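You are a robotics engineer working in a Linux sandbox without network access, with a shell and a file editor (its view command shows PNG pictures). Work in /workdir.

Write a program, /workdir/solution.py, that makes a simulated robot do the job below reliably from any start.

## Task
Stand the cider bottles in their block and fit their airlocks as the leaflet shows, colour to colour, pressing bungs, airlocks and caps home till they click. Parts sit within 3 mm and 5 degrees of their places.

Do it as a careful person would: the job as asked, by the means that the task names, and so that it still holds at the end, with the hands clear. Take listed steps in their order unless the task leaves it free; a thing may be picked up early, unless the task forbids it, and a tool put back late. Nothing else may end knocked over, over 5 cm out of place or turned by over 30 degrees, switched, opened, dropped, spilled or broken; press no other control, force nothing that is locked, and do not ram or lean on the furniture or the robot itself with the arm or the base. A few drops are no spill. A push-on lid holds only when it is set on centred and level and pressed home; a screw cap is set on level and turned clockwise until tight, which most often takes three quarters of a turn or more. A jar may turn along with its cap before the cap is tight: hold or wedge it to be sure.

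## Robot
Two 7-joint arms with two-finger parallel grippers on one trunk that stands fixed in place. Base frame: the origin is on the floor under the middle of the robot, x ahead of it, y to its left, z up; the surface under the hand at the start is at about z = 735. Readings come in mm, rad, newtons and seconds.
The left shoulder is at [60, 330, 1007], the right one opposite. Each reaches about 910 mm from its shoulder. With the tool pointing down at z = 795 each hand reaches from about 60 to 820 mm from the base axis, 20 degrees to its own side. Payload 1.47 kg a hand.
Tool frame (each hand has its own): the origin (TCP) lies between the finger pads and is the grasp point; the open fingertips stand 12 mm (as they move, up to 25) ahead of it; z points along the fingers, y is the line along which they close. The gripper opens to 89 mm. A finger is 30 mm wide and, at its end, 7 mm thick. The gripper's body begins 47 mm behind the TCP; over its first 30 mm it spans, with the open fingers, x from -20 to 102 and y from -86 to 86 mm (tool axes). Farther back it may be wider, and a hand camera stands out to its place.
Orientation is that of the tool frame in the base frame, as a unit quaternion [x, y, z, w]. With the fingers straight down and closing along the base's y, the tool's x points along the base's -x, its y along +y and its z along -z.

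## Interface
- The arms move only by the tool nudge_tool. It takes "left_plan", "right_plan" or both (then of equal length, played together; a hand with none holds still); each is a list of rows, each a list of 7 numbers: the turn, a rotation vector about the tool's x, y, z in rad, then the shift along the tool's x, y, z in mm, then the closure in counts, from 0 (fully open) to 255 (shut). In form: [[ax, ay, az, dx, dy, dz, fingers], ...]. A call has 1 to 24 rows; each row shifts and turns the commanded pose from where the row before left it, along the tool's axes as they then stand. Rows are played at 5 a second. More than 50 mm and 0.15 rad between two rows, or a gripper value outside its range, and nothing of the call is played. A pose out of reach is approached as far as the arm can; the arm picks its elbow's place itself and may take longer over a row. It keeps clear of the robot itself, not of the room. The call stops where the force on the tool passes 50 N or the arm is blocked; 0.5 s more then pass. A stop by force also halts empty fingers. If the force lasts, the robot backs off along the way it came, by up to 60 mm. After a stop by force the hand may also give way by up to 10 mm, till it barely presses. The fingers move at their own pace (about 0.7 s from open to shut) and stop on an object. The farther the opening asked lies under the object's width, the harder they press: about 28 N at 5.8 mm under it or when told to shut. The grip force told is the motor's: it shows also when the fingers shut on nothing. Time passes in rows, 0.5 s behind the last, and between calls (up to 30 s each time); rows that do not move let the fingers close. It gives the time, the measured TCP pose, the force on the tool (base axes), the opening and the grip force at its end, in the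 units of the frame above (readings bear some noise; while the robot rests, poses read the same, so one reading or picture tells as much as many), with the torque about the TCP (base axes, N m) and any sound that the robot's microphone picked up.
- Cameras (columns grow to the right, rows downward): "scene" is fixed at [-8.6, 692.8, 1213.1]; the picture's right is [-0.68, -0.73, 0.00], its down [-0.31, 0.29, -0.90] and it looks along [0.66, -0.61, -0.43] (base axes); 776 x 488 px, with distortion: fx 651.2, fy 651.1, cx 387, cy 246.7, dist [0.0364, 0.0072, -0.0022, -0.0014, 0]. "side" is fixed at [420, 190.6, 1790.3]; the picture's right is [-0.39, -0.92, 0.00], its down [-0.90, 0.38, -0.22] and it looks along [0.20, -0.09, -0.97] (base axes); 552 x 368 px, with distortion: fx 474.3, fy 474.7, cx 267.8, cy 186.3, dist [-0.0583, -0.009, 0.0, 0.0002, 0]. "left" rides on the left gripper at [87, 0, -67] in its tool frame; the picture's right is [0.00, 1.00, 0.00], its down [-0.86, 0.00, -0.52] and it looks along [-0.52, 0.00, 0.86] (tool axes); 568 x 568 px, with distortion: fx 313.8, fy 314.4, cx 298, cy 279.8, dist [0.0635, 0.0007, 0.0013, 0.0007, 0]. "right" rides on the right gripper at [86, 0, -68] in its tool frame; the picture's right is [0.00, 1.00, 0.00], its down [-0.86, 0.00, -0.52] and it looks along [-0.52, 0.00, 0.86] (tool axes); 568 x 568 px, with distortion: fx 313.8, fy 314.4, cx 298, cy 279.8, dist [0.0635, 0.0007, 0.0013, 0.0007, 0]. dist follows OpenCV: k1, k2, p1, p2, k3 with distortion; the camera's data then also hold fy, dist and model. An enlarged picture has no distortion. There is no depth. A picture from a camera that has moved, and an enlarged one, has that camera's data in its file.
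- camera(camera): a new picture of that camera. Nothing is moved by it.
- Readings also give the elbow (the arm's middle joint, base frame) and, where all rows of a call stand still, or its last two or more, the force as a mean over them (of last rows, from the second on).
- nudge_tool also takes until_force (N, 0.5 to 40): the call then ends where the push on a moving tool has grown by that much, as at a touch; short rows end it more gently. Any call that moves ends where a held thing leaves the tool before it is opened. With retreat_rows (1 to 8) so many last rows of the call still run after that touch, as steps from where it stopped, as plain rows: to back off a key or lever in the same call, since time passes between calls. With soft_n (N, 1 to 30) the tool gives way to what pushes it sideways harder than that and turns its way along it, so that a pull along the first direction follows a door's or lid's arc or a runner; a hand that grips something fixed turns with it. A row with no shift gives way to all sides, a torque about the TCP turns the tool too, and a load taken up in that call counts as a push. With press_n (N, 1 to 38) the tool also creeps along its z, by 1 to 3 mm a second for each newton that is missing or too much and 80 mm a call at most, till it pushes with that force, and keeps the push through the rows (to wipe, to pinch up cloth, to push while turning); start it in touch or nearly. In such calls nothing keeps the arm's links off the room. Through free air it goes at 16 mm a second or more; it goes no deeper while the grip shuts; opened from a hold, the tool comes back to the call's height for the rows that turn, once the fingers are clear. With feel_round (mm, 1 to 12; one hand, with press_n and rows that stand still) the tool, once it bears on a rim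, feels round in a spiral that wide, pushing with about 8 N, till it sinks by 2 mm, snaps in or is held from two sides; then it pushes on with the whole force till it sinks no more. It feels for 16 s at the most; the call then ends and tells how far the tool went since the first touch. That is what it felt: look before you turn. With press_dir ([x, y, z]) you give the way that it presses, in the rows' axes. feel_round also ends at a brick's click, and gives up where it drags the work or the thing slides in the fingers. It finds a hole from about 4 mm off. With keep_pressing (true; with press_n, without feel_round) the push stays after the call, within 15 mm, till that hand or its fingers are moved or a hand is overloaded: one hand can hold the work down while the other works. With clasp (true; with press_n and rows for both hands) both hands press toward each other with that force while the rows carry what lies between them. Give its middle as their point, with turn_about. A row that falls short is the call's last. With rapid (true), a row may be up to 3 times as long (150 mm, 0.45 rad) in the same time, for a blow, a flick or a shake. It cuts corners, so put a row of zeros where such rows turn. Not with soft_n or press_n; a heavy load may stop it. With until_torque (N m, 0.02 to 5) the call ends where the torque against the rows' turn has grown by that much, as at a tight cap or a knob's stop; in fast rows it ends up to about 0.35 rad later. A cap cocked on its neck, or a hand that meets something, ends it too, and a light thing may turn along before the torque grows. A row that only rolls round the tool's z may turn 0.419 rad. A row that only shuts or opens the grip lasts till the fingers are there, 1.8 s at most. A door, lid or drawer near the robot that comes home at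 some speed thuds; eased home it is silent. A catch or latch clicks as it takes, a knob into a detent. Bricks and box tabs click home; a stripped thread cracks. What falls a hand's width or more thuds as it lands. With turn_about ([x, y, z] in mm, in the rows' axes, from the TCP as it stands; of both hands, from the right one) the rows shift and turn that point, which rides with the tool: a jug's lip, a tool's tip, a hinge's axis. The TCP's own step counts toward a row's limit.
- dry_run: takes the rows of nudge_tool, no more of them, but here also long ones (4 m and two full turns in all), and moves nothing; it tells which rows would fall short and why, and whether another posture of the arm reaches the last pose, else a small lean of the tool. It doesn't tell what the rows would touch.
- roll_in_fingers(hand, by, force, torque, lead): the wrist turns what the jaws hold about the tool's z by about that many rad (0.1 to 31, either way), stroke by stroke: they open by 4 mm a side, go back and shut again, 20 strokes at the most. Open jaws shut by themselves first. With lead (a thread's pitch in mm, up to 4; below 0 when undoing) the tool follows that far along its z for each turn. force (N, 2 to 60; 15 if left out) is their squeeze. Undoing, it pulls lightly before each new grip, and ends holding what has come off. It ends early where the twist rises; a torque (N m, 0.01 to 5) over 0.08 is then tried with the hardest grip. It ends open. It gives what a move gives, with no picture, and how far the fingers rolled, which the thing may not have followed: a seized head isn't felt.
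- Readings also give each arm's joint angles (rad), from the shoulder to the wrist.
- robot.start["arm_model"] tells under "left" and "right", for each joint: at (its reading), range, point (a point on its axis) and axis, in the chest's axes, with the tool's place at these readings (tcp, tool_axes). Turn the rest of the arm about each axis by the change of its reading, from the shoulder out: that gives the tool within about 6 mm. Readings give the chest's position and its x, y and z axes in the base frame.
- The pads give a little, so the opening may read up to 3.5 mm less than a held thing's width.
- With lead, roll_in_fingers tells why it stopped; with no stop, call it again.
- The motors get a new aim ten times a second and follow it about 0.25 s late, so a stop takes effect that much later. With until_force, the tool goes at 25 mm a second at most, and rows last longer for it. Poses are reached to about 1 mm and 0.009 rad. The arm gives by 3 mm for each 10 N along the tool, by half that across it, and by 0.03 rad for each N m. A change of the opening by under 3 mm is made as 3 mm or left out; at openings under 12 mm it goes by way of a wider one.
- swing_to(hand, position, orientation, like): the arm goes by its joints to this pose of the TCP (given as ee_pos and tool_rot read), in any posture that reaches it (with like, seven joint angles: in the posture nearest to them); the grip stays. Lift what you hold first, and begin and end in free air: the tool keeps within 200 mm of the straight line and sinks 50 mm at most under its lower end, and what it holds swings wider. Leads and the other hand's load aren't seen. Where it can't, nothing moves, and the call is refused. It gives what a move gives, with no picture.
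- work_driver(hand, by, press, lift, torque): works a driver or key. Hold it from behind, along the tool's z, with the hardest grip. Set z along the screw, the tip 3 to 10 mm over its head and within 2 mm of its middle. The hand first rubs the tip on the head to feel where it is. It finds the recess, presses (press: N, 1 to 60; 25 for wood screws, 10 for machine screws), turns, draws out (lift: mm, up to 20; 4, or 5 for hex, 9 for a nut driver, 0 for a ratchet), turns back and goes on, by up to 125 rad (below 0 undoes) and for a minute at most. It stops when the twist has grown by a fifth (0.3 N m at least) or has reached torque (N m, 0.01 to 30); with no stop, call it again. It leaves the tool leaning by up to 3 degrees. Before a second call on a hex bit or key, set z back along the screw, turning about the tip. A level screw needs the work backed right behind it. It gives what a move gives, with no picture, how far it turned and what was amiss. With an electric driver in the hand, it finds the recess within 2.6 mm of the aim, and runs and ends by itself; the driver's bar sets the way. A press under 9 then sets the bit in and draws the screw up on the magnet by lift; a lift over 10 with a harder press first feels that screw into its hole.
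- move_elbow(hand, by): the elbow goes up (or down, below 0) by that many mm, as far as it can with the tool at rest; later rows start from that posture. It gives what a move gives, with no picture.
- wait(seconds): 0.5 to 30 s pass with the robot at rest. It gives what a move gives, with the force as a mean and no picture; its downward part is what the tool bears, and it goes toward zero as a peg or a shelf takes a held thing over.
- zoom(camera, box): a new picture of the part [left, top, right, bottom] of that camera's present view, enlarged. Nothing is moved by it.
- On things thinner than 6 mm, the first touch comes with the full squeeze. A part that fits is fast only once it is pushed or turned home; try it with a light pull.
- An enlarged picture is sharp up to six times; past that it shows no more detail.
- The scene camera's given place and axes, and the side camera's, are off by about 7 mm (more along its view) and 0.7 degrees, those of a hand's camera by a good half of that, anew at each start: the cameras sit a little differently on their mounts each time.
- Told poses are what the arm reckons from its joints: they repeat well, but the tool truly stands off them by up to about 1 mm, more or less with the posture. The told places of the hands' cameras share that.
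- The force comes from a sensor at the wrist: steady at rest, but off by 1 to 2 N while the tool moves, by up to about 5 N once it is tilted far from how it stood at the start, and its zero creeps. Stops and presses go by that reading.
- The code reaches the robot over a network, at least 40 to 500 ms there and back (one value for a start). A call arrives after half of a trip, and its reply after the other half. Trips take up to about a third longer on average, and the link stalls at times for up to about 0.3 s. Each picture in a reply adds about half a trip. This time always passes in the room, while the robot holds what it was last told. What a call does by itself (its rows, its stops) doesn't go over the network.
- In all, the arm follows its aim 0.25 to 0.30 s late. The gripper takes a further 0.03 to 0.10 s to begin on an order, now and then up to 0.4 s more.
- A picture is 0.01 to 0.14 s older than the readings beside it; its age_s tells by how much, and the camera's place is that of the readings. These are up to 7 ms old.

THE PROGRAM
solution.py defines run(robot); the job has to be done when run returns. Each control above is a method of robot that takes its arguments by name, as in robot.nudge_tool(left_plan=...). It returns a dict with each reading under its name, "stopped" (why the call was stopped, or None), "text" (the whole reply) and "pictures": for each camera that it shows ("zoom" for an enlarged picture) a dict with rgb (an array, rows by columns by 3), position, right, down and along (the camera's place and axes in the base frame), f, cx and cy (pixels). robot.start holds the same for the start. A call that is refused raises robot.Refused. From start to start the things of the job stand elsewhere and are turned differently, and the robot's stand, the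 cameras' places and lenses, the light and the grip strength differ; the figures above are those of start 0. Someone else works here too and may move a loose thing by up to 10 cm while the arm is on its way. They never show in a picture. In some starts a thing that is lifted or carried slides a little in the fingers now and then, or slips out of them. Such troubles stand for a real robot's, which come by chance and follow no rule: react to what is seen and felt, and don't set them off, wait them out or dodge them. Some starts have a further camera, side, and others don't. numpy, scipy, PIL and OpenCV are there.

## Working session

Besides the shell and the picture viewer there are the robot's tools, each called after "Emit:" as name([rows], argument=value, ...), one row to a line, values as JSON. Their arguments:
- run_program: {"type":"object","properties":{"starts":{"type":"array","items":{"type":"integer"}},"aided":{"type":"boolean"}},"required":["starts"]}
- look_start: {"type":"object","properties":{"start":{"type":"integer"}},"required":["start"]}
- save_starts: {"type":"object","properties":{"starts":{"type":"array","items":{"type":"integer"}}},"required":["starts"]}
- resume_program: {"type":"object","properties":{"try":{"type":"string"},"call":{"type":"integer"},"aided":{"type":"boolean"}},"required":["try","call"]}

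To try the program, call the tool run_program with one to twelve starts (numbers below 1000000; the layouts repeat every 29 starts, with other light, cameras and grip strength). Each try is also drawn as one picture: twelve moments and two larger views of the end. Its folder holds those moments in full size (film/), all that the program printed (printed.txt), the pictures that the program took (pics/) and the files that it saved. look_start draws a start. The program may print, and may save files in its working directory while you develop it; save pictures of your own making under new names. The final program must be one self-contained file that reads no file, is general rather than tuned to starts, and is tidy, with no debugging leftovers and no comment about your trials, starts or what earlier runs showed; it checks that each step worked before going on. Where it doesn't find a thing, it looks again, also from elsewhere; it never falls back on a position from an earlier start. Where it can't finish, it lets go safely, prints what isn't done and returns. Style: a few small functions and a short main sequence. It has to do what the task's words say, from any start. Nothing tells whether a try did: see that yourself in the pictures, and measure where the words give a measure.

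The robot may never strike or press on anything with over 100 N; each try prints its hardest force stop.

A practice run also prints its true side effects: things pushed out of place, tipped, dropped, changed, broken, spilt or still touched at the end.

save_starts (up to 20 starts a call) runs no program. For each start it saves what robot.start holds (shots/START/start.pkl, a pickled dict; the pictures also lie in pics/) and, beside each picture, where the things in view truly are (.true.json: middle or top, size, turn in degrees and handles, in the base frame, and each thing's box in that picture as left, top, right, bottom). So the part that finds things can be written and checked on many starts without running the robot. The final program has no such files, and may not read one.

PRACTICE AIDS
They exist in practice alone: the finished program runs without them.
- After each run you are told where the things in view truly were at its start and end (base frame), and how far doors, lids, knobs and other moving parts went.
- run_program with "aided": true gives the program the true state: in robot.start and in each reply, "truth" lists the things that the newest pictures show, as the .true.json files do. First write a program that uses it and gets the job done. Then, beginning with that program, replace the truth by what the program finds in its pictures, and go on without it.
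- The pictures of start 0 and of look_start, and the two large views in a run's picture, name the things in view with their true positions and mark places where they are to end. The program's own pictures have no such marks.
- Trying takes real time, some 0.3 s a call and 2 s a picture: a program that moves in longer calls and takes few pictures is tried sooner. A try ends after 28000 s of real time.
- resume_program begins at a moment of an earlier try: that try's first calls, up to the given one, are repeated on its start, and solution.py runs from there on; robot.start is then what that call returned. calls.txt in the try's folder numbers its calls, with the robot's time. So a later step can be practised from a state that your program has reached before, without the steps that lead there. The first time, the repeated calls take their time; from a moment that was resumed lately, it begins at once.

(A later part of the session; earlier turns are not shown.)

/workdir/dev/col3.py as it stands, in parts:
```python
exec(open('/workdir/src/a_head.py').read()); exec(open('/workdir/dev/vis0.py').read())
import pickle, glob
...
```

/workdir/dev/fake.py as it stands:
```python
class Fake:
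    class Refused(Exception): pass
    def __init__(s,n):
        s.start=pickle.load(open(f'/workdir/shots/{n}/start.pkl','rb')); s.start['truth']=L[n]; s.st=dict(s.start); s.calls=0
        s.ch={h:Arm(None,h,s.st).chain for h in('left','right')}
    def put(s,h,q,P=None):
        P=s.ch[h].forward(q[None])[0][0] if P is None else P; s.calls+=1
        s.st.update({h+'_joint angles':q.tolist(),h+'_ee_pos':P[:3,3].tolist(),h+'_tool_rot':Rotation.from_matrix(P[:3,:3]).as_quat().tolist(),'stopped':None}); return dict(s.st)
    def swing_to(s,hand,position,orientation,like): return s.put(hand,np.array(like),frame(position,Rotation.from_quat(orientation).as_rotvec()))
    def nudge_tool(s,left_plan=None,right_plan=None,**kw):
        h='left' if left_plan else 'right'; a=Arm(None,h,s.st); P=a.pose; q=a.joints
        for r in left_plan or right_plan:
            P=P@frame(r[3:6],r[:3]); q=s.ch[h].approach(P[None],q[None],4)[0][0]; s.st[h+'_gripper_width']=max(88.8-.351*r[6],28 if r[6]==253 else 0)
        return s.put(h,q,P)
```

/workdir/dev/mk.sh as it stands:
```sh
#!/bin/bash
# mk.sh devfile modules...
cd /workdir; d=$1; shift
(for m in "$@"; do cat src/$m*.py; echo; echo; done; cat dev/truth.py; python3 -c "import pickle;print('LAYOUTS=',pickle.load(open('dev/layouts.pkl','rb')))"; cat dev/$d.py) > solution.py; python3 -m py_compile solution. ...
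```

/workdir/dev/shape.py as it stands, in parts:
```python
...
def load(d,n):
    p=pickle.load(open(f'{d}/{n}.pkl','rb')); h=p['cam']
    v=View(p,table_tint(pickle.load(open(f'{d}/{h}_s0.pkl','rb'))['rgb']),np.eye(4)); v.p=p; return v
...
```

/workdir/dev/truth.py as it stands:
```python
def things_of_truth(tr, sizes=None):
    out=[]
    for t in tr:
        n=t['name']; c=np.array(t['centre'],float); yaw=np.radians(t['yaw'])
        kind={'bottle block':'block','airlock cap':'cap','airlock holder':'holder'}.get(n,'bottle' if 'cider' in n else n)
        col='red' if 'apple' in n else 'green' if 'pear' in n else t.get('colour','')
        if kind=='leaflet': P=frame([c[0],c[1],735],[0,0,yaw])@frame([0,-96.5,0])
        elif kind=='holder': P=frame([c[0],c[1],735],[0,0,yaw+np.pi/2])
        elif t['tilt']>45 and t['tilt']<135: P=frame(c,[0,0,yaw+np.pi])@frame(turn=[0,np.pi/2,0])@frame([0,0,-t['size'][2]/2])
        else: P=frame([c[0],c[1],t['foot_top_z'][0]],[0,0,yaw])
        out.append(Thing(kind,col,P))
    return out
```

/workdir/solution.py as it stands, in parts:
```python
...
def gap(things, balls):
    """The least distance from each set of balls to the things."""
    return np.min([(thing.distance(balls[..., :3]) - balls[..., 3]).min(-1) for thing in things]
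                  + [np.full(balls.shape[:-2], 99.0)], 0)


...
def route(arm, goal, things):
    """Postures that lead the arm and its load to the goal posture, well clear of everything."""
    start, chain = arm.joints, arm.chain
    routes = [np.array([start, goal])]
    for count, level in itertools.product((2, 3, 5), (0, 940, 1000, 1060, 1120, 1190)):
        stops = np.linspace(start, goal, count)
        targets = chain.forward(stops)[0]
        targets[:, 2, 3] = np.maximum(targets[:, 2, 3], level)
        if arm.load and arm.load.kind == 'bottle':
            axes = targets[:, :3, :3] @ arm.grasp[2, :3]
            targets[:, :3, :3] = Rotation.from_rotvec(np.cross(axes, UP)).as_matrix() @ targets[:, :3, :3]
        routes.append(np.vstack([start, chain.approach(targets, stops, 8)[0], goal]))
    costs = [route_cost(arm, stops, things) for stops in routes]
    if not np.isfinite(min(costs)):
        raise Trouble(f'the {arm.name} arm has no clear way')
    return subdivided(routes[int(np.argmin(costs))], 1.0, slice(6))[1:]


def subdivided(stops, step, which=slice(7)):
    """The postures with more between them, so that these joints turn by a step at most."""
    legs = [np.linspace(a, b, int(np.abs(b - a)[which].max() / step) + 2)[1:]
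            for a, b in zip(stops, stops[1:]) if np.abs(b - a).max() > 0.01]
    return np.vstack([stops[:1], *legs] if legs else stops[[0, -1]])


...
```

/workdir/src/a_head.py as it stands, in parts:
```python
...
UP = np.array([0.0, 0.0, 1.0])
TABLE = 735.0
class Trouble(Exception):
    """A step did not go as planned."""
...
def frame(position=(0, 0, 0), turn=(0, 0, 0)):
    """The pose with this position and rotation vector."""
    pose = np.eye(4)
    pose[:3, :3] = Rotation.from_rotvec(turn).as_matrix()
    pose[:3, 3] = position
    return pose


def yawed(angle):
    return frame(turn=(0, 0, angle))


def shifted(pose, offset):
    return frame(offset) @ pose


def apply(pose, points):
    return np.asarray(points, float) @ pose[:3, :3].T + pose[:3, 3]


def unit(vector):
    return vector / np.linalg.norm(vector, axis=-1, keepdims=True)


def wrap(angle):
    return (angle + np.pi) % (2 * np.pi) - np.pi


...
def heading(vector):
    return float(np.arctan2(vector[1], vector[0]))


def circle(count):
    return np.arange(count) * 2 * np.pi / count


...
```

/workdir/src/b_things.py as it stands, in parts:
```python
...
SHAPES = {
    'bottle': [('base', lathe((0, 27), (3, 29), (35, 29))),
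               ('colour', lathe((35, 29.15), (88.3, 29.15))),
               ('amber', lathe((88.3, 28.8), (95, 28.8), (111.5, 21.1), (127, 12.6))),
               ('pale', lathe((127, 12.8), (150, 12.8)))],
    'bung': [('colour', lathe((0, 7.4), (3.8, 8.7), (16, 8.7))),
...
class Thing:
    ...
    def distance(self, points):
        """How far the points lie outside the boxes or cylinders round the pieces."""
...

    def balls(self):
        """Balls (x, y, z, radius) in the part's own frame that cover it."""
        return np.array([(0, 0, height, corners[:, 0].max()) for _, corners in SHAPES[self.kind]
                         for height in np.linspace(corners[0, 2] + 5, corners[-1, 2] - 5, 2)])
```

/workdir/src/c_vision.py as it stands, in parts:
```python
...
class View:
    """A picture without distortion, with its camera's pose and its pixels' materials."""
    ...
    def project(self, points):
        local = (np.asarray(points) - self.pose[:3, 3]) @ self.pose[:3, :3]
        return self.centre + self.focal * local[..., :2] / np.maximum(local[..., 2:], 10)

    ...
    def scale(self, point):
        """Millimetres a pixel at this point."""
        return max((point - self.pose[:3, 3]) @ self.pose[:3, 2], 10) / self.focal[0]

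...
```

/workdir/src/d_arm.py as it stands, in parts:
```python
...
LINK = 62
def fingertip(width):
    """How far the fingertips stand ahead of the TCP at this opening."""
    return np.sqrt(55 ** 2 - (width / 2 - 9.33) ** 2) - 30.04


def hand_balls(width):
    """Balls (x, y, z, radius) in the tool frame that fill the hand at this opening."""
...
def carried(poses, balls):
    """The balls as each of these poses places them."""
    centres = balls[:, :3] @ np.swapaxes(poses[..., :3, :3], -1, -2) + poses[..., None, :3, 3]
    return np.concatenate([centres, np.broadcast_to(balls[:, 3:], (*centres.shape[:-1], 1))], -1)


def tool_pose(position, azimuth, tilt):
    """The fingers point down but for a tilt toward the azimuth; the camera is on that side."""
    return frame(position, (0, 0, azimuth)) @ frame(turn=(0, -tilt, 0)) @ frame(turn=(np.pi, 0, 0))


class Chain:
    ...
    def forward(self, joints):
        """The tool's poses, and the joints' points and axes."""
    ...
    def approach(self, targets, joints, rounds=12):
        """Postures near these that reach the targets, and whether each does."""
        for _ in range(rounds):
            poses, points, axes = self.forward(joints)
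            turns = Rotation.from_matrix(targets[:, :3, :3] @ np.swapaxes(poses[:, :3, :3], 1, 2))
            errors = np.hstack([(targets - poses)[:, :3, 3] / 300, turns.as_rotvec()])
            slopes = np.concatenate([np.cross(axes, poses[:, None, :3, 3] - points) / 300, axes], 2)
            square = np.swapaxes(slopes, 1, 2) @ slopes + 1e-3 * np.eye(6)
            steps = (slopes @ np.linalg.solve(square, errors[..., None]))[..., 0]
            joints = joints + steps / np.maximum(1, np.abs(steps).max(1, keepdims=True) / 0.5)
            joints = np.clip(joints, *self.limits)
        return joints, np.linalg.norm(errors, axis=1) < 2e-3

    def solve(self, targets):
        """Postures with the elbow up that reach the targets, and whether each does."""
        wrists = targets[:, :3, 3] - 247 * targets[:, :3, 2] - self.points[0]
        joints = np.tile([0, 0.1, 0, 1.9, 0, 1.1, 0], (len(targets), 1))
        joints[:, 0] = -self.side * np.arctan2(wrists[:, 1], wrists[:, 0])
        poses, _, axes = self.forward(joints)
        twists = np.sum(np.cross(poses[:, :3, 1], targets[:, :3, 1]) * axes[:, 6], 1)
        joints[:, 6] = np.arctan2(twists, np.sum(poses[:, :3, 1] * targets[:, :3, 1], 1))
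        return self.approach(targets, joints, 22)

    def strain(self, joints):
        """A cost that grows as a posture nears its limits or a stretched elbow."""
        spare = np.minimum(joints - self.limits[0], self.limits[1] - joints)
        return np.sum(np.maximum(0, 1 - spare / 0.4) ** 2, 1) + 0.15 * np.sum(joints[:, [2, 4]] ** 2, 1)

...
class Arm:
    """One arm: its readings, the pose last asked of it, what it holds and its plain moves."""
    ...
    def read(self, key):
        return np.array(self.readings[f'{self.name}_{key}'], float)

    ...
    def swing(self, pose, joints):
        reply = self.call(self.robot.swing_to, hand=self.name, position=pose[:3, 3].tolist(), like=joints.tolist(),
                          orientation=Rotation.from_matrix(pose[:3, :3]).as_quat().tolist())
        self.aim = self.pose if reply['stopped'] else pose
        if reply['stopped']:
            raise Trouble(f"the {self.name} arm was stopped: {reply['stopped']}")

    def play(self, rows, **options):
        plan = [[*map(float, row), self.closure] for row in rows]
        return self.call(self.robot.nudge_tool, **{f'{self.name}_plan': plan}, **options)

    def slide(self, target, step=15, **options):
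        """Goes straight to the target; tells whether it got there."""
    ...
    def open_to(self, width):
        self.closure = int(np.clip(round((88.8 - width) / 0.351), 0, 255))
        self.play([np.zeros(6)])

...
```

```bash
cd /workdir; cat > src/e_plan.py <<'E'
# ---------------------------------------------------------------- clearances and routes

WALL, COLUMNS = -600, 140


def gap(things, balls):
    """The least distance from each set of balls to the things."""
    return np.min([(thing.distance(balls[..., :3]) - balls[..., 3]).min(-1) for thing in things]
                  + [np.full(balls.shape[:-2], 99.0)], 0)


def table_gap(balls):
    return (balls[..., 2] - balls[..., 3]).min(-1) - TABLE


def room_gap(balls, other):
    """The least distance from each set of balls to the side wall, the arms' columns and the other arm."""
    balls = balls[:, balls[0, :, 3] > 15]
    others = other.balls(other.joints[None])[0]
    others = others[others[:, 3] > 15]
    apart = np.linalg.norm(balls[..., None, :3] - others[:, :3], axis=-1) - others[:, 3] - 15
    behind = np.where(balls[..., 3] < LINK, balls[..., 0] - COLUMNS, 999)
    return (np.min([apart.min(-1), balls[..., 1] - WALL, behind], 0) - balls[..., 3]).min(-1)


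def subdivided(stops, step, which=slice(7)):
    """The postures with more between them, so that these joints turn by a step at most."""
    legs = [np.linspace(a, b, int(np.abs(b - a)[which].max() / step) + 2)[1:]
            for a, b in zip(stops, stops[1:]) if np.abs(b - a).max() > 0.01]
    return np.vstack([stops[:1], *legs] if legs else stops[[0, -1]])


def route_cost(arm, stops, things):
    path = subdivided(stops, 0.05)
    poses = arm.chain.forward(path)[0]
    balls = arm.balls(path, poses)
    clear = np.min([gap(things, balls), table_gap(balls), room_gap(balls, arm.other) + 15], 0)
    from_ends = np.linalg.norm(poses[:, None, :3, 3] - poses[[0, -1], :3, 3], axis=2)
    needed = np.min(clear[[0, -1]] - 3 + 0.15 * from_ends, 1)
    if np.any(clear < np.minimum(needed, 12)):
        return np.inf
    cost = 0.05 * len(path) + 0.2 * len(stops) + 0.1 * np.max(np.minimum(needed, 45) - clear)
    if arm.load and arm.load.kind == 'bottle':
        lean = np.arccos(np.clip(poses[:, 2, :3] @ arm.grasp[2, :3], -1, 1))
        cost += 20 * max(lean.max() - 0.1, 0)
    return cost


def routes(arm, goal):
    """Ways to the goal posture: straight, then ever higher and with more stops; a bottle stays upright."""
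    yield np.array([arm.joints, goal])
    for count, level in itertools.product((2, 4, 7), (940, 1000, 1060, 1120, 1190)):
        stops = np.linspace(arm.joints, goal, count)
        targets = arm.chain.forward(stops)[0]
        targets[:, 2, 3] = np.maximum(targets[:, 2, 3], level)
        if arm.load and arm.load.kind == 'bottle':
            axes = targets[:, :3, :3] @ arm.grasp[2, :3]
            targets[:, :3, :3] = Rotation.from_rotvec(np.cross(axes, UP)).as_matrix() @ targets[:, :3, :3]
        yield np.vstack([arm.joints, arm.chain.approach(targets, stops, 8)[0], goal])


def travel(arm, target, things, near=None):
    """Brings the tool to the target by the best clear route, in a posture like near."""
    (goal,), (reached,) = (arm.chain.solve(target[None]) if near is None else
                           arm.chain.approach(target[None], near[None]))
    things = [thing for thing in things if thing is not arm.load]
    cost, stops = min(((route_cost(arm, stops, things), stops) for stops in routes(arm, goal)), key=first)
    if not reached or cost == np.inf:
        raise Trouble(f'the {arm.name} arm has no clear way')
    stops = subdivided(stops, 1.0, slice(6))[1:]
    for stop, pose in zip(stops, [*arm.chain.forward(stops)[0][:-1], target]):
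        arm.swing(pose, stop)


def park(arm, things):
    home = tool_pose((300, 430 * arm.side, 1170), 0, 0)
    if np.linalg.norm((arm.aim - home)[:3, 3]) > 5:
        travel(arm, home, things)


# ---------------------------------------------------------------- grasps

# Where a part is pinched: the height on it, its width there, and how far behind the fingertips.
PINCH = {'bottle': (138, 26, 7), 'bung': (23, 28, 5), 'airlock': (55, 35, 5.5), 'float': (29, 22, 4),
         'cap': (6.5, 42, 4.3)}
SLACK = 10
BACK = frame((0, 0, -60))
LIFT = 55 * UP


def grasps_of(kind):
    """Tool poses in a part's frame, tilted about the closing line, with the pad's middle or a corner."""
    height, width, inset = PINCH[kind]
    return np.array([tool_pose((0, 0, height), 0, tilt) @ frame((offset, 0, inset - fingertip(width)))
                     for tilt in wrap(circle(24))
                     for offset in {0, 0 if kind in ('airlock', 'bottle') else 9 * np.sign(np.sin(2 * tilt).round(3))}])


def spins_of(part, pose):
    """Turns about the part's axis to try: all round, or, where it lies, near a level closing line."""
    if abs(pose[2, 2]) > 0.7 or part.kind == 'bottle':
        return np.array([yawed(angle) for angle in circle(24)])
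    level = heading(pose[2, :2])
    return np.array([yawed(level + half + roll) for half in (0, np.pi) for roll in np.linspace(-0.55, 0.55, 11)])


def reach_costs(arm, kind, tools, things, supports):
    """How awkward each tool pose at a part is, with the ways back and up (infinite if barred); the postures."""
    costs, postures = np.full(len(tools), np.inf), np.zeros((len(tools), 7))
    hand = hand_balls(PINCH[kind][1] + SLACK)
    hand[hand[:, 3] > 8, 3] += 3
    free = np.flatnonzero((table_gap(carried(tools, hand)) > 1) & (tools[:, 2, 2] < 0.55))
    free = free[gap(supports, carried(tools[free], hand_balls(PINCH[kind][1]))) > 0.8]
    clear = gap(things, carried(tools[free], hand))
    free, clear = free[clear > 0], clear[clear > 0]
    if len(free):
        postures[free], reached = arm.chain.solve(tools[free])
        free, clear = free[reached], clear[reached]
    if len(free):
        here, joints = tools[free], postures[free]
        cost = 2 * (1 + here[:, 2, 2]) + arm.chain.strain(joints)
        for there in (here @ BACK, shifted(here, LIFT)):
            nearby, reached = arm.chain.approach(there, joints, 6)
            reached &= room_gap(arm.balls(nearby, there), arm.other) > 10
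            clear = np.min([clear] + [gap(things, carried(poses, hand)) for poses in (there, (here + there) / 2)], 0)
            cost += np.where(reached, np.sum((nearby - joints) ** 2, 1) + arm.chain.strain(nearby) / 2, np.inf)
        costs[free] = np.where(clear > 0, cost + 6 / (np.abs(clear) + 1), np.inf)
    return costs, postures


class Reaches:
    """An arm's tool poses at a part, for each grasp and each spin, with their costs and postures."""

    def __init__(self, arm, part, pose, grasps, things, supports=(), spins=None):
        self.tools = pose @ (spins_of(part, pose) if spins is None else spins) @ grasps[:, None]
        things = [thing for thing in things if thing is not part and thing not in supports]
        costs, postures = reach_costs(arm, part.kind, self.tools.reshape(-1, 4, 4), things, supports)
        self.costs = costs.reshape(self.tools.shape[:2])
        self.postures = postures.reshape(*self.costs.shape, 7)

    def best(self, extra=0):
        """The least cost with these extra costs, and that tool pose and posture."""
        costs = self.costs + extra
        index = np.unravel_index(np.argmin(costs), costs.shape)
        return costs[index], self.tools[index], self.postures[index]


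@dataclass
class Move:
    cost: float
    arm: Arm
    tool: np.ndarray
    joints: np.ndarray
    spot: np.ndarray = None


def direct_move(arms, part, start, goal, things, supports=()):
    """The best way for one arm to take the part at start and set it at goal."""
    moves = []
    grasps = grasps_of(part.kind)
    for arm in arms:
        picks = Reaches(arm, part, start, grasps, things)
        usable = np.isfinite(picks.costs).any(1)
        places = np.full(picks.costs.shape, np.inf)
        if usable.any():
            costs = Reaches(arm, part, goal, grasps[usable], things, supports).costs
            places[usable] = costs if part.kind == 'bottle' else costs.min(1, keepdims=True)
        cost, tool, joints = picks.best(places)
        moves.append(Move(cost, arm, tool, joints))
    return min(moves, key=lambda move: move.cost)


def free_spots(part, things):
    """Places on the table between the arms, the roomiest first."""
    spots = np.array([(x, y, TABLE + 20) for x in range(340, 621, 20) for y in range(-260, 261, 20)], float)
    room = np.min([thing.distance(spots) - (25 if thing.kind in ('bottle', 'block') else 0)
                   for thing in things if thing is not part], 0)
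    merit = np.minimum(room, 85) - 0.1 * np.hypot(spots[:, 0] - 450, spots[:, 1])
    for _ in range(4):
        spot = spots[np.argmax(merit)]
        merit[np.linalg.norm(spots - spot, axis=1) < 110] = -np.inf
        yield np.array([*spot[:2], TABLE])


def resting_poses(part, spot, goal):
    """Poses in which the part may be put down at the spot."""
    quarters = [frame(spot, (0, 0, heading(goal[:3, 0]) + angle)) for angle in circle(4)]
    if part.kind == 'airlock':
        return [frame(spot, (0, 0, angle)) @ frame((-45, 0, 17.4), (0, np.pi / 2, 0)) for angle in circle(4)]
    return quarters if part.kind == 'bottle' else quarters[:1]


def relay_move(arms, part, goal, things, supports):
    """The best way to put the part down at a spot from where it can be set at goal."""
    best = Move(np.inf, None, None, None)
    for spot in free_spots(part, things):
        for pose in resting_poses(part, spot, goal):
            move = direct_move(arms, part, part.pose, pose, things)
            if move.cost < best.cost:
                move.cost += direct_move(arms, part, pose, goal, things, supports).cost
                move.spot = pose
                best = min(best, move, key=lambda move: move.cost)
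        if best.cost < 7:
            break
    return best


def plan_move(arms, part, goal, things, supports):
    """The next move of the part: straight to its goal or, if that is awkward, to a better spot."""
    move = direct_move(arms, part, part.pose, goal, things, supports)
    if move.cost > (5 if part.kind == 'airlock' else 3):
        relay = relay_move(arms, part, goal, things, supports)
        move = relay if relay.cost < move.cost else move
    if move.cost == np.inf:
        raise Trouble(f'no hand can get at the {part}')
    return move
E
python3 - <<'E'
s=open('/workdir/src/a_head.py').read()
s=s.replace("def circle(count):","def first(items):\n    return items[0]\n\n\ndef circle(count):")
open('/workdir/src/a_head.py','w').write(s)
E
cat > dev/x2.py <<'E'
import pickle,time
from PIL import Image
np.set_printoptions(precision=1,suppress=True,linewidth=220)
SEAT={'bung':134,'airlock':10,'float':53,'cap':64}
ENTER={'bottle':34,'bung':16,'airlock':20,'float':22,'cap':11}
def rep(tag,arm):
    r=arm.readings; extra={k:r.pop(k)[:50] for k in('heard','stopped') if r.get(k)}
    print(f"  {tag} F={arm.read('force')} w={arm.width} g={arm.read('gripper_force')}",extra or '')
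def snap(robot,name,cam,X=None,size=90):
    if X is None: p=robot.camera(camera=cam); 
    else:
        v=View(robot.start['pictures'][cam],(0,0),np.eye(4)); c=v.project(X); k=size/v.scale(X)
        p=robot.zoom(camera=cam,box=[int(x) for x in np.clip([*(c-k),*(c+k)],0,[*v.size,*v.size])])
    return p
def show(r,kind,X):
    for t in r.get('truth') or []:
        if kind in t['name'] and np.hypot(*(np.array(t['centre'])-X)[:2])<40 and (kind!='airlock' or t['name']==kind): print('   truth',t['centre'],t['yaw'],t['tilt'],t['foot_top_z'],'want',X)
def run(robot):
    readings=dict(robot.start); arms=[Arm(robot,h,readings) for h in('left','right')]
    arms[0].other,arms[1].other=arms[1],arms[0]
    blk=[t for t in robot.start['truth'] if t['name']=='bottle block'][0]
    lay=[l for l in LAYOUTS.values() if any(t['name']=='bottle block' and np.abs(np.subtract(t['centre'],blk['centre'])).max()<2 for t in l)][0]
    T=things_of_truth(lay); blk=[t for t in T if t.kind=='block'][0]; tower={'red':[blk],'green':[blk]}
    for a in arms: park(a,T)
    for kind in ('bottle','bung','airlock','float','cap'):
        for col in('red','green'):
          p=[t for t in T if t.kind==kind and t.colour in(col,'') and t not in tower['red']][0]; tw=tower[col]
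          goal=blk.pose@frame((-56 if col=='red' else 56,5.8,12)) if kind=='bottle' else tw[min(len(tw)-1,3)].pose@frame((0,0,SEAT[kind]))
          sup=tw[1:]
          while p not in tw:
            t0=time.time(); m=plan_move(arms,p,goal,T,sup); arm=m.arm; G=np.linalg.inv(p.pose)@m.tool
            print('==',col,kind,arm.name,round(m.cost,1),'phi',np.degrees(np.arctan2(G[2,0],-G[2,2])).round(),'relay' if m.spot is not None else '',f'{time.time()-t0:.1f}s')
            park(arm.other,T)
            arm.open_to(PINCH[kind][1]+SLACK); travel(arm,m.tool@BACK,T,m.joints)
            show(snap(robot,'',arm.name),kind,apply(p.pose,(0,0,SHAPES[kind][-1][1][-1,2]/2)))
            arm.slide(m.tool,until_force=10)
            arm.open_to(0); rep('shut',arm)
            arm.load,arm.grasp=p,np.linalg.inv(p.pose)@arm.pose
            arm.slide(shifted(arm.aim,LIFT)); rep('lifted',arm)
            dest=goal if m.spot is None else m.spot
            c,place,q=Reaches(arm,p,dest,G[None],T,sup if m.spot is None else(),np.eye(4)[None] if kind=='bottle' else None).best()
            place=place@np.linalg.inv(G)@arm.grasp
            travel(arm,shifted(place,LIFT),T,q)
            E=ENTER[kind] if m.spot is None else 0
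            arm.slide(shifted(place,(E+5)*UP)); rep('hover',arm)
            mid=(0,0,SHAPES[kind][-1][1][-1,2]/2)
            show(snap(robot,'',arm.name),kind,apply(arm.pose@np.linalg.inv(arm.grasp),mid))
            arm.slide(shifted(arm.aim,-(E+5+(0 if kind=='float' and E else 6))*UP),step=3,until_force=4); rep(f'touch {(arm.pose-place)[:3,3]}',arm)
            if E and kind not in('float','bottle'):
              for n in (8,16,24,32,38):
                r=arm.play([np.zeros(6)]*6,press_n=n,press_dir=(-arm.pose[2,:3]).tolist()); rep(f'press{n} {(arm.pose-place)[:3,3]}',arm)
                if r.get('heard'): break
            arm.aim=arm.pose
            arm.open_to(PINCH[kind][1]+SLACK); rep('open',arm); arm.load=None
            arm.slide(arm.aim@BACK); p.pose=dest
            if m.spot is None: tw.append(p)
            show(snap(robot,'',arm.name),kind,apply(dest,mid))
    for a in arms: park(a,T)
E
cat > dev/off3.py <<'E'
exec(open('/workdir/dev/off.py').read().split("if __name__")[0])
exec(open('/workdir/dev/fake.py').read())
LAYOUTS=L
exec(open('/workdir/dev/x2.py').read())
rep=snap=show=lambda *a:None
import builtins
def print(*a,**k): OUT.append(f'{a[2][:2]} {a[3][0]}{a[4]} {a[6]:.0f}{" R" if a[7] else ""}')
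for s in map(int,sys.argv[1:]):
    OUT=[]; t0=time.time(); F=Fake(s)
    try: run(F)
    except Trouble as e: OUT.append('!!! '+str(e))
    builtins.print(s,'|'.join(OUT),F.calls,f'{time.time()-t0:.0f}s',flush=True)
E
export OMP_NUM_THREADS=1; (python3 dev/off3.py $(seq 0 14) > /tmp/o1 2>&1 & python3 dev/off3.py $(seq 15 28) > /tmp/o2 2>&1; wait); cat /tmp/o1 /tmp/o2
```

```text
0 bo l0.3 0|bo r1.4 30 R|bo r0.4 15|bu l0.6 15|bu l0.5 15|ai l2.0 75|ai l2.0 60|fl l0.4 15|fl l0.6 -15|!!! no hand can get at the red cap 152 19s
1 bo l0.4 15|bo r1.3 30|bu l0.4 15|bu l0.6 15|ai l1.9 -60|ai r2.0 -60|fl l0.5 15|fl l0.5 15|ca l1.0 30|ca l0.5 15 178 16s
2 bo l0.3 0|bo l0.4 15|bu l0.4 0|bu l0.5 15|ai l1.8 -45|ai l2.2 60|fl l0.4 0|fl r1.1 0 R|fl r1.1 30|ca l0.7 0 R|ca l0.3 0|ca r1.5 30 R|ca r1.1 30 217 27s
3 bo l0.4 15|!!! the left arm has no clear way 10 2s
4 bo l0.4 -15|bo l2.3 45|bu l0.4 0|bu l0.3 0|ai l2.2 -60|ai r2.4 60|fl l0.9 30|fl l0.3 0|ca l0.4 15|ca l0.3 0 183 18s
5 bo l0.3 0|bo r0.9 30|bu r0.3 0|bu r0.3 0|ai r3.9 105|ai r2.2 -60|fl r0.5 -15|fl r0.4 0|ca r0.5 0|ca r0.3 0 179 18s
6 bo l0.4 15|bo r0.7 15 R|bo r0.5 -15|bu l1.9 45|bu l0.3 0|ai l1.7 -45|ai r2.4 90|fl l0.7 15|fl r0.6 0 R|fl r0.9 30|ca r0.9 30|ca l0.4 -15 211 32s
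7 bo l0.4 15|bo l0.3 0|bu l0.4 15|bu l0.7 15|ai l2.6 -75|ai r2.6 90|fl l0.8 15|fl l0.3 0|ca l0.6 15|ca r0.6 0 R|ca r0.9 30 201 15s
8 bo l0.4 15|bo r0.9 -30|bu l0.5 15|bu l0.4 0|ai l2.3 60|ai l1.9 60|fl l1.0 30|fl r1.4 30 R|fl r0.4 15|ca r1.0 30|ca r0.4 15 192 17s
9 bo r0.4 15|bo r0.3 0|bu l1.9 45|bu r0.5 0|ai l2.0 -60|ai r2.0 60|fl r0.3 0|fl r0.4 0|ca r0.5 15|ca r0.4 0 174 14s
10 bo l0.3 0|bo l0.4 15|bu l0.5 15|bu l0.6 15|ai l1.9 -60|ai l3.4 105|!!! the left arm has no clear way 93 9s
11 bo l1.7 45|bo r0.3 0|bu l1.8 45|bu r0.5 15|ai l2.0 60|ai r1.8 -45|fl r1.0 30|fl r0.4 15|ca l1.0 30|ca l0.4 0 190 17s
12 bo l0.3 0|bo l3.1 60 R|bo l0.3 0|bu l0.3 0|bu l1.0 30|ai l2.1 75|ai r2.2 -75|fl l0.4 0|fl l0.4 15|ca l0.3 0|ca r1.1 -30 205 25s
13 bo l0.5 15|bo l0.3 0|!!! the left arm has no clear way 21 4s
14 bo l0.3 0|bo r1.3 -30 R|bo r0.3 0|bu r0.5 15|bu r0.3 0|ai r2.0 -60|ai r2.7 90|fl l0.5 0|fl l2.1 0 R|!!! the left arm has no clear way 142 26s
15 bo l0.9 -30|bo r2.0 30 R|bo r2.1 -30|!!! the right arm has no clear way 39 10s
16 bo r0.3 0|bo r0.4 0|bu l1.1 30|bu l0.5 15|ai l4.4 -90|ai r1.9 -60|fl l0.4 0|fl r1.1 15 R|fl r0.5 15|ca l1.7 30 R|ca l0.4 0|ca l0.6 15 203 21s
17 bo l0.4 15|bo l0.5 -15|bu l0.5 15|bu l0.5 15|ai l2.3 60|ai l1.9 -45|fl l0.6 15|fl r0.8 15 R|fl r0.5 15|ca l1.3 0 R|ca l0.5 15|ca l0.3 0 208 21s
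18 bo r1.3 30|bo r2.1 0 R|bo r1.8 45|bu l1.2 -30|bu r2.0 45|ai r2.1 60|ai r3.2 75|fl l0.5 15|fl l2.5 30|ca l0.5 15|ca l0.9 30 188 27s
19 bo l0.4 15|bo l0.4 -15|bu l0.4 0|bu r2.2 -45|ai l4.4 90|ai r1.9 -60|fl r0.4 0|fl r0.9 30|ca r0.4 0|ca r0.3 0 177 16s
20 bo l0.8 -15|!!! the left arm has no clear way 10 2s
21 bo l0.3 0|bo r0.9 30|bu l0.3 0|bu l0.7 15|ai l1.7 -45|ai r1.8 -45|fl l0.8 0|fl l1.1 15|!!! the left arm has no clear way 127 13s
22 bo l0.4 15|bo r1.0 30|bu l0.3 0|bu l0.3 0|ai l2.6 -60|ai l1.8 -45|fl l0.4 0|fl r1.4 30 R|fl r0.4 0|ca l1.0 -30|ca r0.3 0 193 22s
23 bo l0.4 15|bo l0.9 30|bu l0.5 15|bu l0.4 0|ai l1.9 -60|ai l2.9 -90|fl l0.9 30|fl l0.5 15|ca l1.0 30|ca l0.4 0 182 12s
24 bo l1.7 45|bo l1.4 30 R|bo l0.3 0|bu l0.3 0|bu l0.4 15|ai l4.6 135 R|ai l2.0 60|ai r2.9 90|fl l0.3 0|fl l0.4 0|ca l0.3 0|ca l0.5 15 210 21s
25 bo r0.4 -15|bo r0.3 0|bu r1.9 45|bu r0.4 0|ai l3.4 90|ai r1.8 60|fl r0.8 15|fl r0.6 15|ca r0.4 15|ca r0.4 0 182 16s
26 bo l0.3 0|bo r2.8 -45 R|bo r0.3 0|bu r1.6 30|bu r0.4 0|ai l3.0 90|ai l1.7 -45|fl r0.4 15|fl l0.4 0|ca l0.4 15|ca l0.5 0 190 22s
27 bo l0.5 -15|bo l0.3 0|bu l0.3 0|bu r1.8 45|ai r4.3 105|!!! the right arm has no clear way 75 10s
28 bo l0.4 0|bo r1.1 -15|!!! the right arm has no clear way 25 5s
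```

```bash
cd /workdir; cat > dev/off4.py <<'E'
exec(open('/workdir/dev/off3.py').read().split("for s in map")[0])
_t=travel
def travel(arm,target,things,near=None):
    try: _t(arm,target,things,near)
    except Trouble:
        (goal,),(reached,)=(arm.chain.solve(target[None]) if near is None else arm.chain.approach(target[None],near[None]))
        things=[t for t in things if t is not arm.load]; P=builtins.print
        P('load',arm.load,reached,arm.joints,goal,arm.pose[:3,3],target[:3,3])
        for stops in list(routes(arm,goal))[::5]:
            path=subdivided(stops,.05); Q=arm.chain.forward(path)[0]; b=arm.balls(path,Q); g=gap(things,b); i=g.argmin()
            P('  ',*[f'{x.min():.0f}@{x.argmin()}/{len(x)} ends {x[0]:.0f},{x[-1]:.0f};' for x in (g,table_gap(b),room_gap(b,arm.other))],min(things,key=lambda t:gap([t],b[i][None])[0]))
        raise
for s in map(int,sys.argv[1:]):
    OUT=[]
    try: run(Fake(s))
    except Trouble as e: builtins.print(s,OUT[-1])
E
export OMP_NUM_THREADS=1; python3 dev/off4.py 3 13 20 28 >/tmp/o1 & python3 dev/off4.py 15 27 10 > /tmp/o2; wait; cat /tmp/o1 /tmp/o2
```

```text
load red bottle True [ 0.1  0.4  0.   1.7  0.3  1.  -1.2] [ 0.6  0.7  0.   1.1  0.   1.1 -0.2] [644.7 174.4 945.2] [ 629.1 -114.9  957.2]
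   -50@9/22 ends 48,-3; 31@0/22 ends 31,43; 320@21/22 ends 428,320; green bottle
   -33@62/67 ends 48,-3; -9@55/67 ends 31,43; 157@40/67 ends 428,320; block
   -33@63/68 ends 48,-3; -9@56/68 ends 31,43; 157@41/68 ends 428,320; block
   -33@65/70 ends 48,-3; -9@58/70 ends 31,43; 157@43/70 ends 428,320; block
3 bo l0.4 15
load green bottle True [0.8 0.8 0.  1.  0.  1.4 2.4] [ 0.3  0.  -0.   2.   0.   1.1  1.7] [ 522.  -154.   945.8] [525.1 210.3 957.8]
   -10@15/22 ends 99,-3; 31@0/22 ends 31,43; 216@0/22 ends 216,327; red bottle
   -3@77/78 ends 99,-3; -37@10/78 ends 31,43; 50@31/78 ends 216,327; block
   -3@84/85 ends 99,-3; -37@10/85 ends 31,43; 50@31/85 ends 216,327; block
   -3@84/85 ends 99,-3; -37@10/85 ends 31,43; 50@31/85 ends 216,327; block
13 bo l0.3 0
load red bottle True [ 0.3  1.  -0.   0.7 -0.1  1.2 -2.6] [0.8 0.6 0.  1.2 0.1 1.6 0.5] [776.5 109.1 945.2] [450.5 -95.4 957.2]
   -10@33/63 ends 57,-3; 31@5/63 ends 31,43; 250@62/63 ends 480,250; block
   -28@131/135 ends 57,-3; -52@11/135 ends 31,43; 9@110/135 ends 480,250; block
   -77@87/136 ends 57,-3; -65@70/136 ends 31,43; 9@111/136 ends 480,250; block
   -79@91/138 ends 57,-3; -67@58/138 ends 31,43; 9@113/138 ends 480,250; block
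20 bo l0.8 -15
load green bottle True [ 0.3  0.8 -0.   0.9 -0.2  1.4 -1.7] [0.3 0.9 0.  0.7 0.2 1.5 1.5] [ 739.2 -207.8  945.2] [700.2 -82.4 957.2]
   -12@38/65 ends 54,-3; 30@9/65 ends 31,43; 236@0/65 ends 236,236; block
   -36@75/146 ends 54,-3; -30@9/146 ends 31,43; 95@119/146 ends 236,236; block
   -55@43/148 ends 54,-3; -116@75/148 ends 31,43; 79@85/148 ends 236,236; float
   -49@37/149 ends 54,-3; -114@77/149 ends 31,43; 79@87/149 ends 236,236; float
28 bo r1.1 -15
load green bottle True [ 0.8  0.6 -0.   1.2 -0.   1.8 -0. ] [0.5 1.  0.  0.7 0.1 0.9 2.8] [426.2  26.4 943.4] [753.7  92.4 955.4]
   -46@37/58 ends 75,-3; 16@18/58 ends 31,43; 251@0/58 ends 251,261; red bottle
   -47@99/106 ends 75,-3; -16@93/106 ends 31,43; 69@24/106 ends 251,261; block
   -47@113/120 ends 75,-3; -38@69/120 ends 31,43; 35@49/120 ends 251,261; block
   -47@119/126 ends 75,-3; -38@69/126 ends 31,43; 35@46/126 ends 251,261; block
15 bo r2.1 -30
load red airlock True [ 1.1  1.1 -0.1  0.8 -0.2  0.9 -0.1] [ 0.1  1.1  0.3  1.1  1.5  1.6 -2.2] [499.5 320.9 825.2] [603.2 114.4 996.1]
   -43@24/43 ends 44,36; -2@13/43 ends 56,139; 150@0/43 ends 150,230; red bottle
   -40@12/72 ends 44,36; 4@14/72 ends 56,139; 150@0/72 ends 150,230; block
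   -63@44/89 ends 44,36; 4@14/89 ends 56,139; 82@41/89 ends 150,230; green bung
   -61@46/94 ends 44,36; 4@14/94 ends 56,139; 82@45/94 ends 150,230; green bottle
27 ai r4.3 105
load green airlock True [ 0.2  1.   0.   1.   0.1  0.9 -0.3] [ 1.3  0.7 -0.2  1.7 -1.2  2.1  2.4] [785.7 124.3 826.2] [440.9  16.8 996.1]
   -41@24/56 ends 94,36; 4@16/56 ends 56,139; 103@55/56 ends 496,103; red bottle
   -44@46/87 ends 94,36; -4@15/87 ends 56,139; 103@78/87 ends 496,103; red airlock
   -56@46/105 ends 94,36; -4@15/105 ends 56,139; 103@96/105 ends 496,103; red airlock
   -56@49/109 ends 94,36; -4@15/109 ends 56,139; 103@100/109 ends 496,103; red airlock
10 ai l3.4 105
```

```bash
cd /workdir; python3 - <<'E'
s=open('src/d_arm.py').read()
s=s.replace("""            square = np.swapaxes(slopes, 1, 2) @ slopes + 1e-3 * np.eye(6)
""","""            damping = 1e-3 + 0.3 * np.sum(errors ** 2, 1)
            square = np.swapaxes(slopes, 1, 2) @ slopes + damping[:, None, None] * np.eye(6)
""")
s=s.replace('''    def strain(self''','''    def within_reach(self, targets):
        """The targets, drawn in level toward the shoulder where the wrist would be too far out."""
        wrists = targets[:, :3, 3] - 150 * targets[:, :3, 2] - self.points[0]
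        allowed = np.sqrt(np.maximum(FLANGE_REACH ** 2 - wrists[:, 2] ** 2, 300 ** 2))
        excess = np.maximum(np.hypot(*wrists[:, :2].T) - allowed, 0)
        targets = targets.copy()
        targets[:, :2, 3] -= unit(wrists[:, :2]) * excess[:, None]
        return targets

    def strain(self''').replace("150 * targets[:, :3, 2] - self.points[0]\n        allowed","247 * targets[:, :3, 2] - self.points[0]\n        allowed").replace("FLANGE_REACH","590")
open('src/d_arm.py','w').write(s)
s=open('src/e_plan.py').read()
s=s.replace("arm.chain.approach(targets, stops, 8)[0], goal])","arm.chain.approach(arm.chain.within_reach(targets), stops)[0], goal])")
s=s.replace("""        yield np.vstack([arm.joints, arm.chain.approach(arm.chain.within_reach(targets), stops)[0], goal])""","""        stops, _ = arm.chain.approach(arm.chain.within_reach(targets), stops)
        yield np.vstack([arm.joints, stops, goal])""")
open('src/e_plan.py','w').write(s)
s=open('src/b_things.py').read()
a=s.index("    def balls(self)")
s=s[:a]+'''    def balls(self):
        """Small balls (x, y, z, radius) on the part's rims, in its own frame."""
        points = np.vstack([corners[::5] for _, corners in SHAPES[self.kind]])
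        return np.column_stack([points, np.full(len(points), 3)])
'''
open('src/b_things.py','w').write(s)
E
export OMP_NUM_THREADS=1; (python3 dev/off3.py $(seq 0 14) > /tmp/o1 2>&1 & python3 dev/off3.py $(seq 15 28) > /tmp/o2 2>&1; wait); cat /tmp/o1 /tmp/o2 | grep -E '!!!|Err' 
```

```text
0 bo l0.3 0|bo r1.4 30 R|bo r0.4 15|bu l0.6 15|bu l0.5 15|ai l2.0 75|ai l1.9 60|fl l0.4 15|fl l0.6 -15|!!! no hand can get at the red cap 153 23s
3 bo l0.4 15|bo l2.2 45|!!! no hand can get at the red bung 37 5s
14 bo l0.3 0|bo r1.3 -30 R|bo r0.3 0|bu r0.5 15|bu r0.3 0|ai r2.0 -60|ai r2.5 90|fl l0.5 0|fl l2.1 0 R|!!! the left arm has no clear way 143 21s
15 bo l0.9 -30|bo r2.0 30 R|bo r2.1 30|bu r0.4 15|bu r1.2 30|ai l1.7 -45|!!! no hand can get at the green airlock 114 18s
```

```bash
cd /workdir; python3 dev/off4.py 14; dev/mk.sh x2 a b c d e
```

```text
load None True [ 0.4  0.6 -0.   1.   0.   1.6 -1.2] [ 0.4  1.  -0.   0.8  0.   1.3  1. ] [ 639.8   96.  1053.9] [720.   83.  844.9]
   -3@15/45 ends 51,15; 85@44/45 ends 294,85; 442@0/45 ends 442,478; red airlock
   -4@77/85 ends 51,15; 85@84/85 ends 294,85; 233@47/85 ends 442,478; red airlock
   -4@78/86 ends 51,15; 85@85/86 ends 294,85; 233@47/86 ends 442,478; red airlock
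   -4@81/89 ends 51,15; 85@88/89 ends 294,85; 233@49/89 ends 442,478; red airlock
14 fl l2.1 0 R
```

Emit:
run_program(starts=[9,23], aided=true)

```text
start 9: the program crashed; ended at 371 s after 201 calls; force stops 0; side effects: none; picture: runs/009_start9/film.png
truly, at the start (base frame, mm): bottle block middle [507.0, -140.0, 758.0], turned -142.0 degrees; apple cider bottle middle [710.0, 9.0, 810.0], turned 94.0 degrees; float middle [705.0, -128.0, 752.0], turned 65.0 degrees; pear cider bottle middle [650.0, -305.0, 810.0], turned 81.0 degrees; float middle [748.0, -366.0, 752.0], turned -20.0 degrees; bung middle [783.0, 169.0, 750.0], turned 24.0 degrees; airlock middle [734.0, 316.0, 753.0], turned 44.0 degrees; airlock cap middle [685.0, 93.0, 741.0], turned 22.0 degrees; bung middle [747.0, -182.0, 750.0], turned -173.0 degrees; airlock middle [454.0, -387.0, 753.0], turned -152.0 degrees; airlock cap middle [507.0, -314.0, 741.0], turned 4.0 degrees; airlock holder middle [644.0, 190.0, 748.0], turned -90.0 degrees; airlock holder middle [644.0, -410.0, 748.0], turned -90.0 degrees
truly, at the end (base frame, mm): bottle block middle [524.0, -135.0, 758.0], turned -136.0 degrees; apple cider bottle middle [567.0, -101.0, 822.0], turned -140.0 degrees; float middle [504.0, -135.0, 798.0], turned 116.0 degrees; pear cider bottle middle [489.0, -179.0, 822.0], turned -136.0 degrees; float middle [755.0, -373.0, 752.0], turned -22.0 degrees; bung middle [774.0, 114.0, 750.0], turned -47.0 degrees; airlock middle [747.0, -343.0, 752.0], turned -53.0 degrees; airlock cap middle [481.0, -110.0, 787.0], turned 179.0 degrees; bung middle [416.0, -177.0, 796.0], turned 50.0 degrees; airlock middle [362.0, 6.0, 753.0], turned 105.0 degrees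; airlock cap middle [391.0, -227.0, 741.0], turned -108.0 degrees; airlock holder middle [644.0, -410.0, 748.0], turned -90.0 degrees
3  0.4  0.5] w=22.6 g=27.7 
  open F=[-0.3  0.5  0.3] w=32.0 g=0.0 {'heard': 'thud'}
== green float right 0.4 phi 0.0  0.7s
   truth [754.0, -374.0, 752.0] -22.0 0 [735.0, 770.0] want [ 748.  -366.   752.5]
  shut F=[-0.1  0.8  0.5] w=0.0 g=22.7 
  lifted F=[-0.6 -0.1  0.2] w=0.0 g=22.3 
  hover F=[-0.5  0.4  0.5] w=0.0 g=22.5 
  touch [0.  0.4 0.3] F=[-0.7  0.5  0.5] w=0.0 g=22.1 
  open F=[-0.7  0.4  0.3] w=32.0 g=0.1 
== red cap right 0.5 phi 15.0  0.5s
   truth [685.0, 93.0, 741.0] 22.0 0 [735.0, 748.0] want [685.   93.  741.5]
  shut F=[-0.6  0.3  0.4] w=42.9 g=27.7 
  lifted F=[0.1 0.5 0.2] w=42.9 g=28.2 
  hover F=[-0.3  0.2  0.6] w=42.9 g=27.0 
   truth [555.0, -110.0, 977.0] -8.0 0 [970.0, 983.0] want [ 554.8 -109.7  976.3]
  touch [ 0.3  0.6 -6.7] F=[-0.1  0.5  0.3] w=42.9 g=27.8 
  press8 [  0.    0.8 -25.6] F=[0.  0.3 0.3] w=42.9 g=28.0 
  press16 [  0.4   0.7 -58.2] F=[-1.2 -0.1  5.1] w=42.9 g=27.6 
  press24 [  0.8   4.  -76.7] F=[-4.3  2.1 14.5] w=42.5 g=26.4 
  press32 [  2.    6.1 -88.5] F=[-5.9  3.5 25.1] w=41.7 g=24.8 
  press38 [   3.4    6.5 -102. ] F=[-7.7  1.2 33.1] w=41.7 g=24.7 
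  open F=[0.  0.1 0.5] w=52.6 g=0.0 
== green cap right 0.4 phi 0.0  0.4s
   truth [507.0, -314.0, 741.0] 4.0 0 [735.0, 748.0] want [ 507.  -314.   741.5]
  shut F=[-0.7  0.7  0.6] w=42.9 g=27.6 
  lifted F=[-0.8  0.4  0.2] w=42.9 g=27.8 
  hover F=[-0.8  0.6  0.6] w=42.9 g=27.8 
   truth [466.0, -179.0, 977.0] -67.0 0 [970.0, 984.0] want [ 466.3 -179.1  977. ]
  touch [ 0.5  0.1 -6.5] F=[-0.5  0.7  0.7] w=42.9 g=27.6 
  press8 [ -0.1  -0.1 -25.2] F=[-0.7  0.5  0.6] w=42.9 g=27.7 
  press16 [ -0.    0.  -56.5] F=[-0.7  0.7  0.6] w=42.9 g=27.9 
  press24 [  3.1   0.6 -60.2] F=[-6.6 -3.4 23.2] w=42.9 g=27.7 
  press32 [  5.2   0.9 -60.5] F=[-6.9 -4.1 31.5] w=42.9 g=27.5 
  press38 [  6.7   1.2 -60.6] F=[-7.2 -5.  37.3] w=42.9 g=27.7 
  open F=[1.9 0.1 6.4] w=56.2 g=3.0 
Traceback (most recent call last):
  File "solution.py", line 752, in run
    for a in arms: park(a,T)
                   ~~~~^^^^^
  File "solution.py", line 541, in park
    travel(arm, home, things)
    ~~~~~~^^^^^^^^^^^^^^^^^^^
  File "solution.py", line 532, in travel
    raise Trouble(f'the {arm.name} arm has no clear way')
<run_path>.Trouble: the right arm has no clear way

start 23: the program crashed; ended at 148 s after 86 calls; force stops 0; side effects: cider apple airlock is still touched; picture: runs/009_start23/film.png
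truly, at the start (base frame, mm): bottle block middle [698.0, 79.0, 758.0], turned 176.0 degrees; apple cider bottle middle [491.0, 145.0, 810.0], turned 168.0 degrees; float middle [600.0, 225.0, 752.0], turned -165.0 degrees; pear cider bottle middle [749.0, -65.0, 810.0], turned -172.0 degrees; float middle [560.0, -107.0, 752.0], turned -79.0 degrees; bung middle [655.0, 292.0, 750.0], turned -9.0 degrees; airlock middle [732.0, 353.0, 753.0], turned 85.0 degrees; airlock cap middle [736.0, 201.0, 741.0], turned -164.0 degrees; bung middle [503.0, 66.0, 750.0], turned -152.0 degrees; airlock middle [641.0, -57.0, 753.0], turned -104.0 degrees; airlock cap middle [468.0, 3.0, 741.0], turned -24.0 degrees; airlock holder middle [694.0, -160.0, 748.0], turned -90.0 degrees
truly, at the end (base frame, mm): bottle block middle [698.0, 79.0, 758.0], turned 176.0 degrees; apple cider bottle middle [755.0, 69.0, 822.0], turned 177.0 degrees; float middle [600.0, 225.0, 752.0], turned -165.0 degrees; pear cider bottle middle [642.0, 78.0, 822.0], turned 176.0 degrees; float middle [560.0, -107.0, 752.0], turned -79.0 degrees; bung middle [755.0, 69.0, 896.0], turned -57.0 degrees; airlock middle [615.0, 375.0, 983.0], turned 168.0 degrees; airlock cap middle [736.0, 201.0, 741.0], turned -164.0 degrees; bung middle [642.0, 78.0, 896.0], turned 157.0 degrees; airlock middle [641.0, -57.0, 753.0], turned -104.0 degrees; airlock cap middle [468.0, 3.0, 741.0], turned -24.0 degrees; airlock holder middle [694.0, 440.0, 748.0], turned -90.0 degrees
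 [655. 292. 750.]
  shut F=[ 0.1 -0.1  1.5] w=21.2 g=28.2 
  lifted F=[-0.1  0.  -0.2] w=21.2 g=27.6 
  hover F=[ 0.2 -0.1  0.4] w=26.4 g=28.3 
   truth [753.0, 69.0, 918.0] -62.0 0 [902.0, 933.0] want [753.8  69.2 917.5]
  touch [1.2 0.3 0.8] F=[0.9 0.  1.1] w=28.1 g=28.0 {'stopped': 'stopped in row 10 (left hand): the force on the to'}
  press8 [0.9 0.3 0.6] F=[0.8 0.9 6.9] w=28.1 g=28.0 
  press16 [ 1.6 -0.2  0.4] F=[-2.4  1.9 15.8] w=28.1 g=27.6 
  press24 [ 2.3 -0.9 -3.5] F=[-3.4  1.8 21.3] w=27.5 g=27.2 {'heard': 'snap'}
  open F=[-0.1  0.1  0.2] w=38.3 g=0.0 
   truth [755.0, 69.0, 896.0] -57.0 0 [881.0, 911.0] want [753.5  69.3 896. ]
== green bung left 0.4 phi 0.0  1.3s
   truth [503.0, 66.0, 750.0] -152.0 0 [735.0, 765.0] want [503.  66. 750.]
  shut F=[ 0.  -0.3  0.9] w=21.2 g=28.1 
  lifted F=[-0.1  0.  -0.2] w=20.9 g=28.5 
  hover F=[0.  0.1 0. ] w=26.1 g=28.3 
   truth [642.0, 77.0, 917.0] 157.0 1 [902.0, 932.0] want [641.4  76.9 916.7]
  touch [-0.1  0.3  1. ] F=[-0.7  0.7  0.8] w=27.5 g=27.8 {'stopped': 'stopped in row 9 (left hand): the force on the too'}
  press8 [ 0.8 -0.2  0.9] F=[-1.9  1.1  7.9] w=27.5 g=27.1 
  press16 [ 1.3 -0.7  0.6] F=[-2.9  1.9 15.9] w=27.5 g=28.1 
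  press24 [ 3.  -1.  -0.2] F=[-4.1  2.6 22.9] w=27.5 g=28.0 {'heard': 'snap'}
  open F=[0.  0.1 0.3] w=38.9 g=0.1 
   truth [642.0, 78.0, 896.0] 157.0 0 [881.0, 911.0] want [641.7  77.1 896. ]
== red airlock left 1.9 phi -60.0  0.3s
   truth [732.0, 353.0, 753.0] 85.0 90 [735.0, 771.0] want [732. 353. 753.]
  shut F=[-0.4  0.2  0. ] w=35.7 g=28.2 
  lifted F=[-0.3  0.4 -0.3] w=35.7 g=28.1 
Traceback (most recent call last):
  File "solution.py", line 737, in run
    travel(arm,shifted(place,LIFT),T,q)
    ~~~~~~^^^^^^^^^^^^^^^^^^^^^^^^^^^^^
  File "solution.py", line 535, in travel
    arm.swing(pose, stop)
    ~~~~~~~~~^^^^^^^^^^^^
  File "solution.py", line 429, in swing
    reply = self.call(self.robot.swing_to, hand=self.name, position=pose[:3, 3].tolist(), like=joints.tolist(),
  File "solution.py", line 424, in call
    raise Trouble(f'the {self.name} arm refused: {refusal}') from None
<run_path>.Trouble: the left arm refused: it found no way there; nothing moved
```

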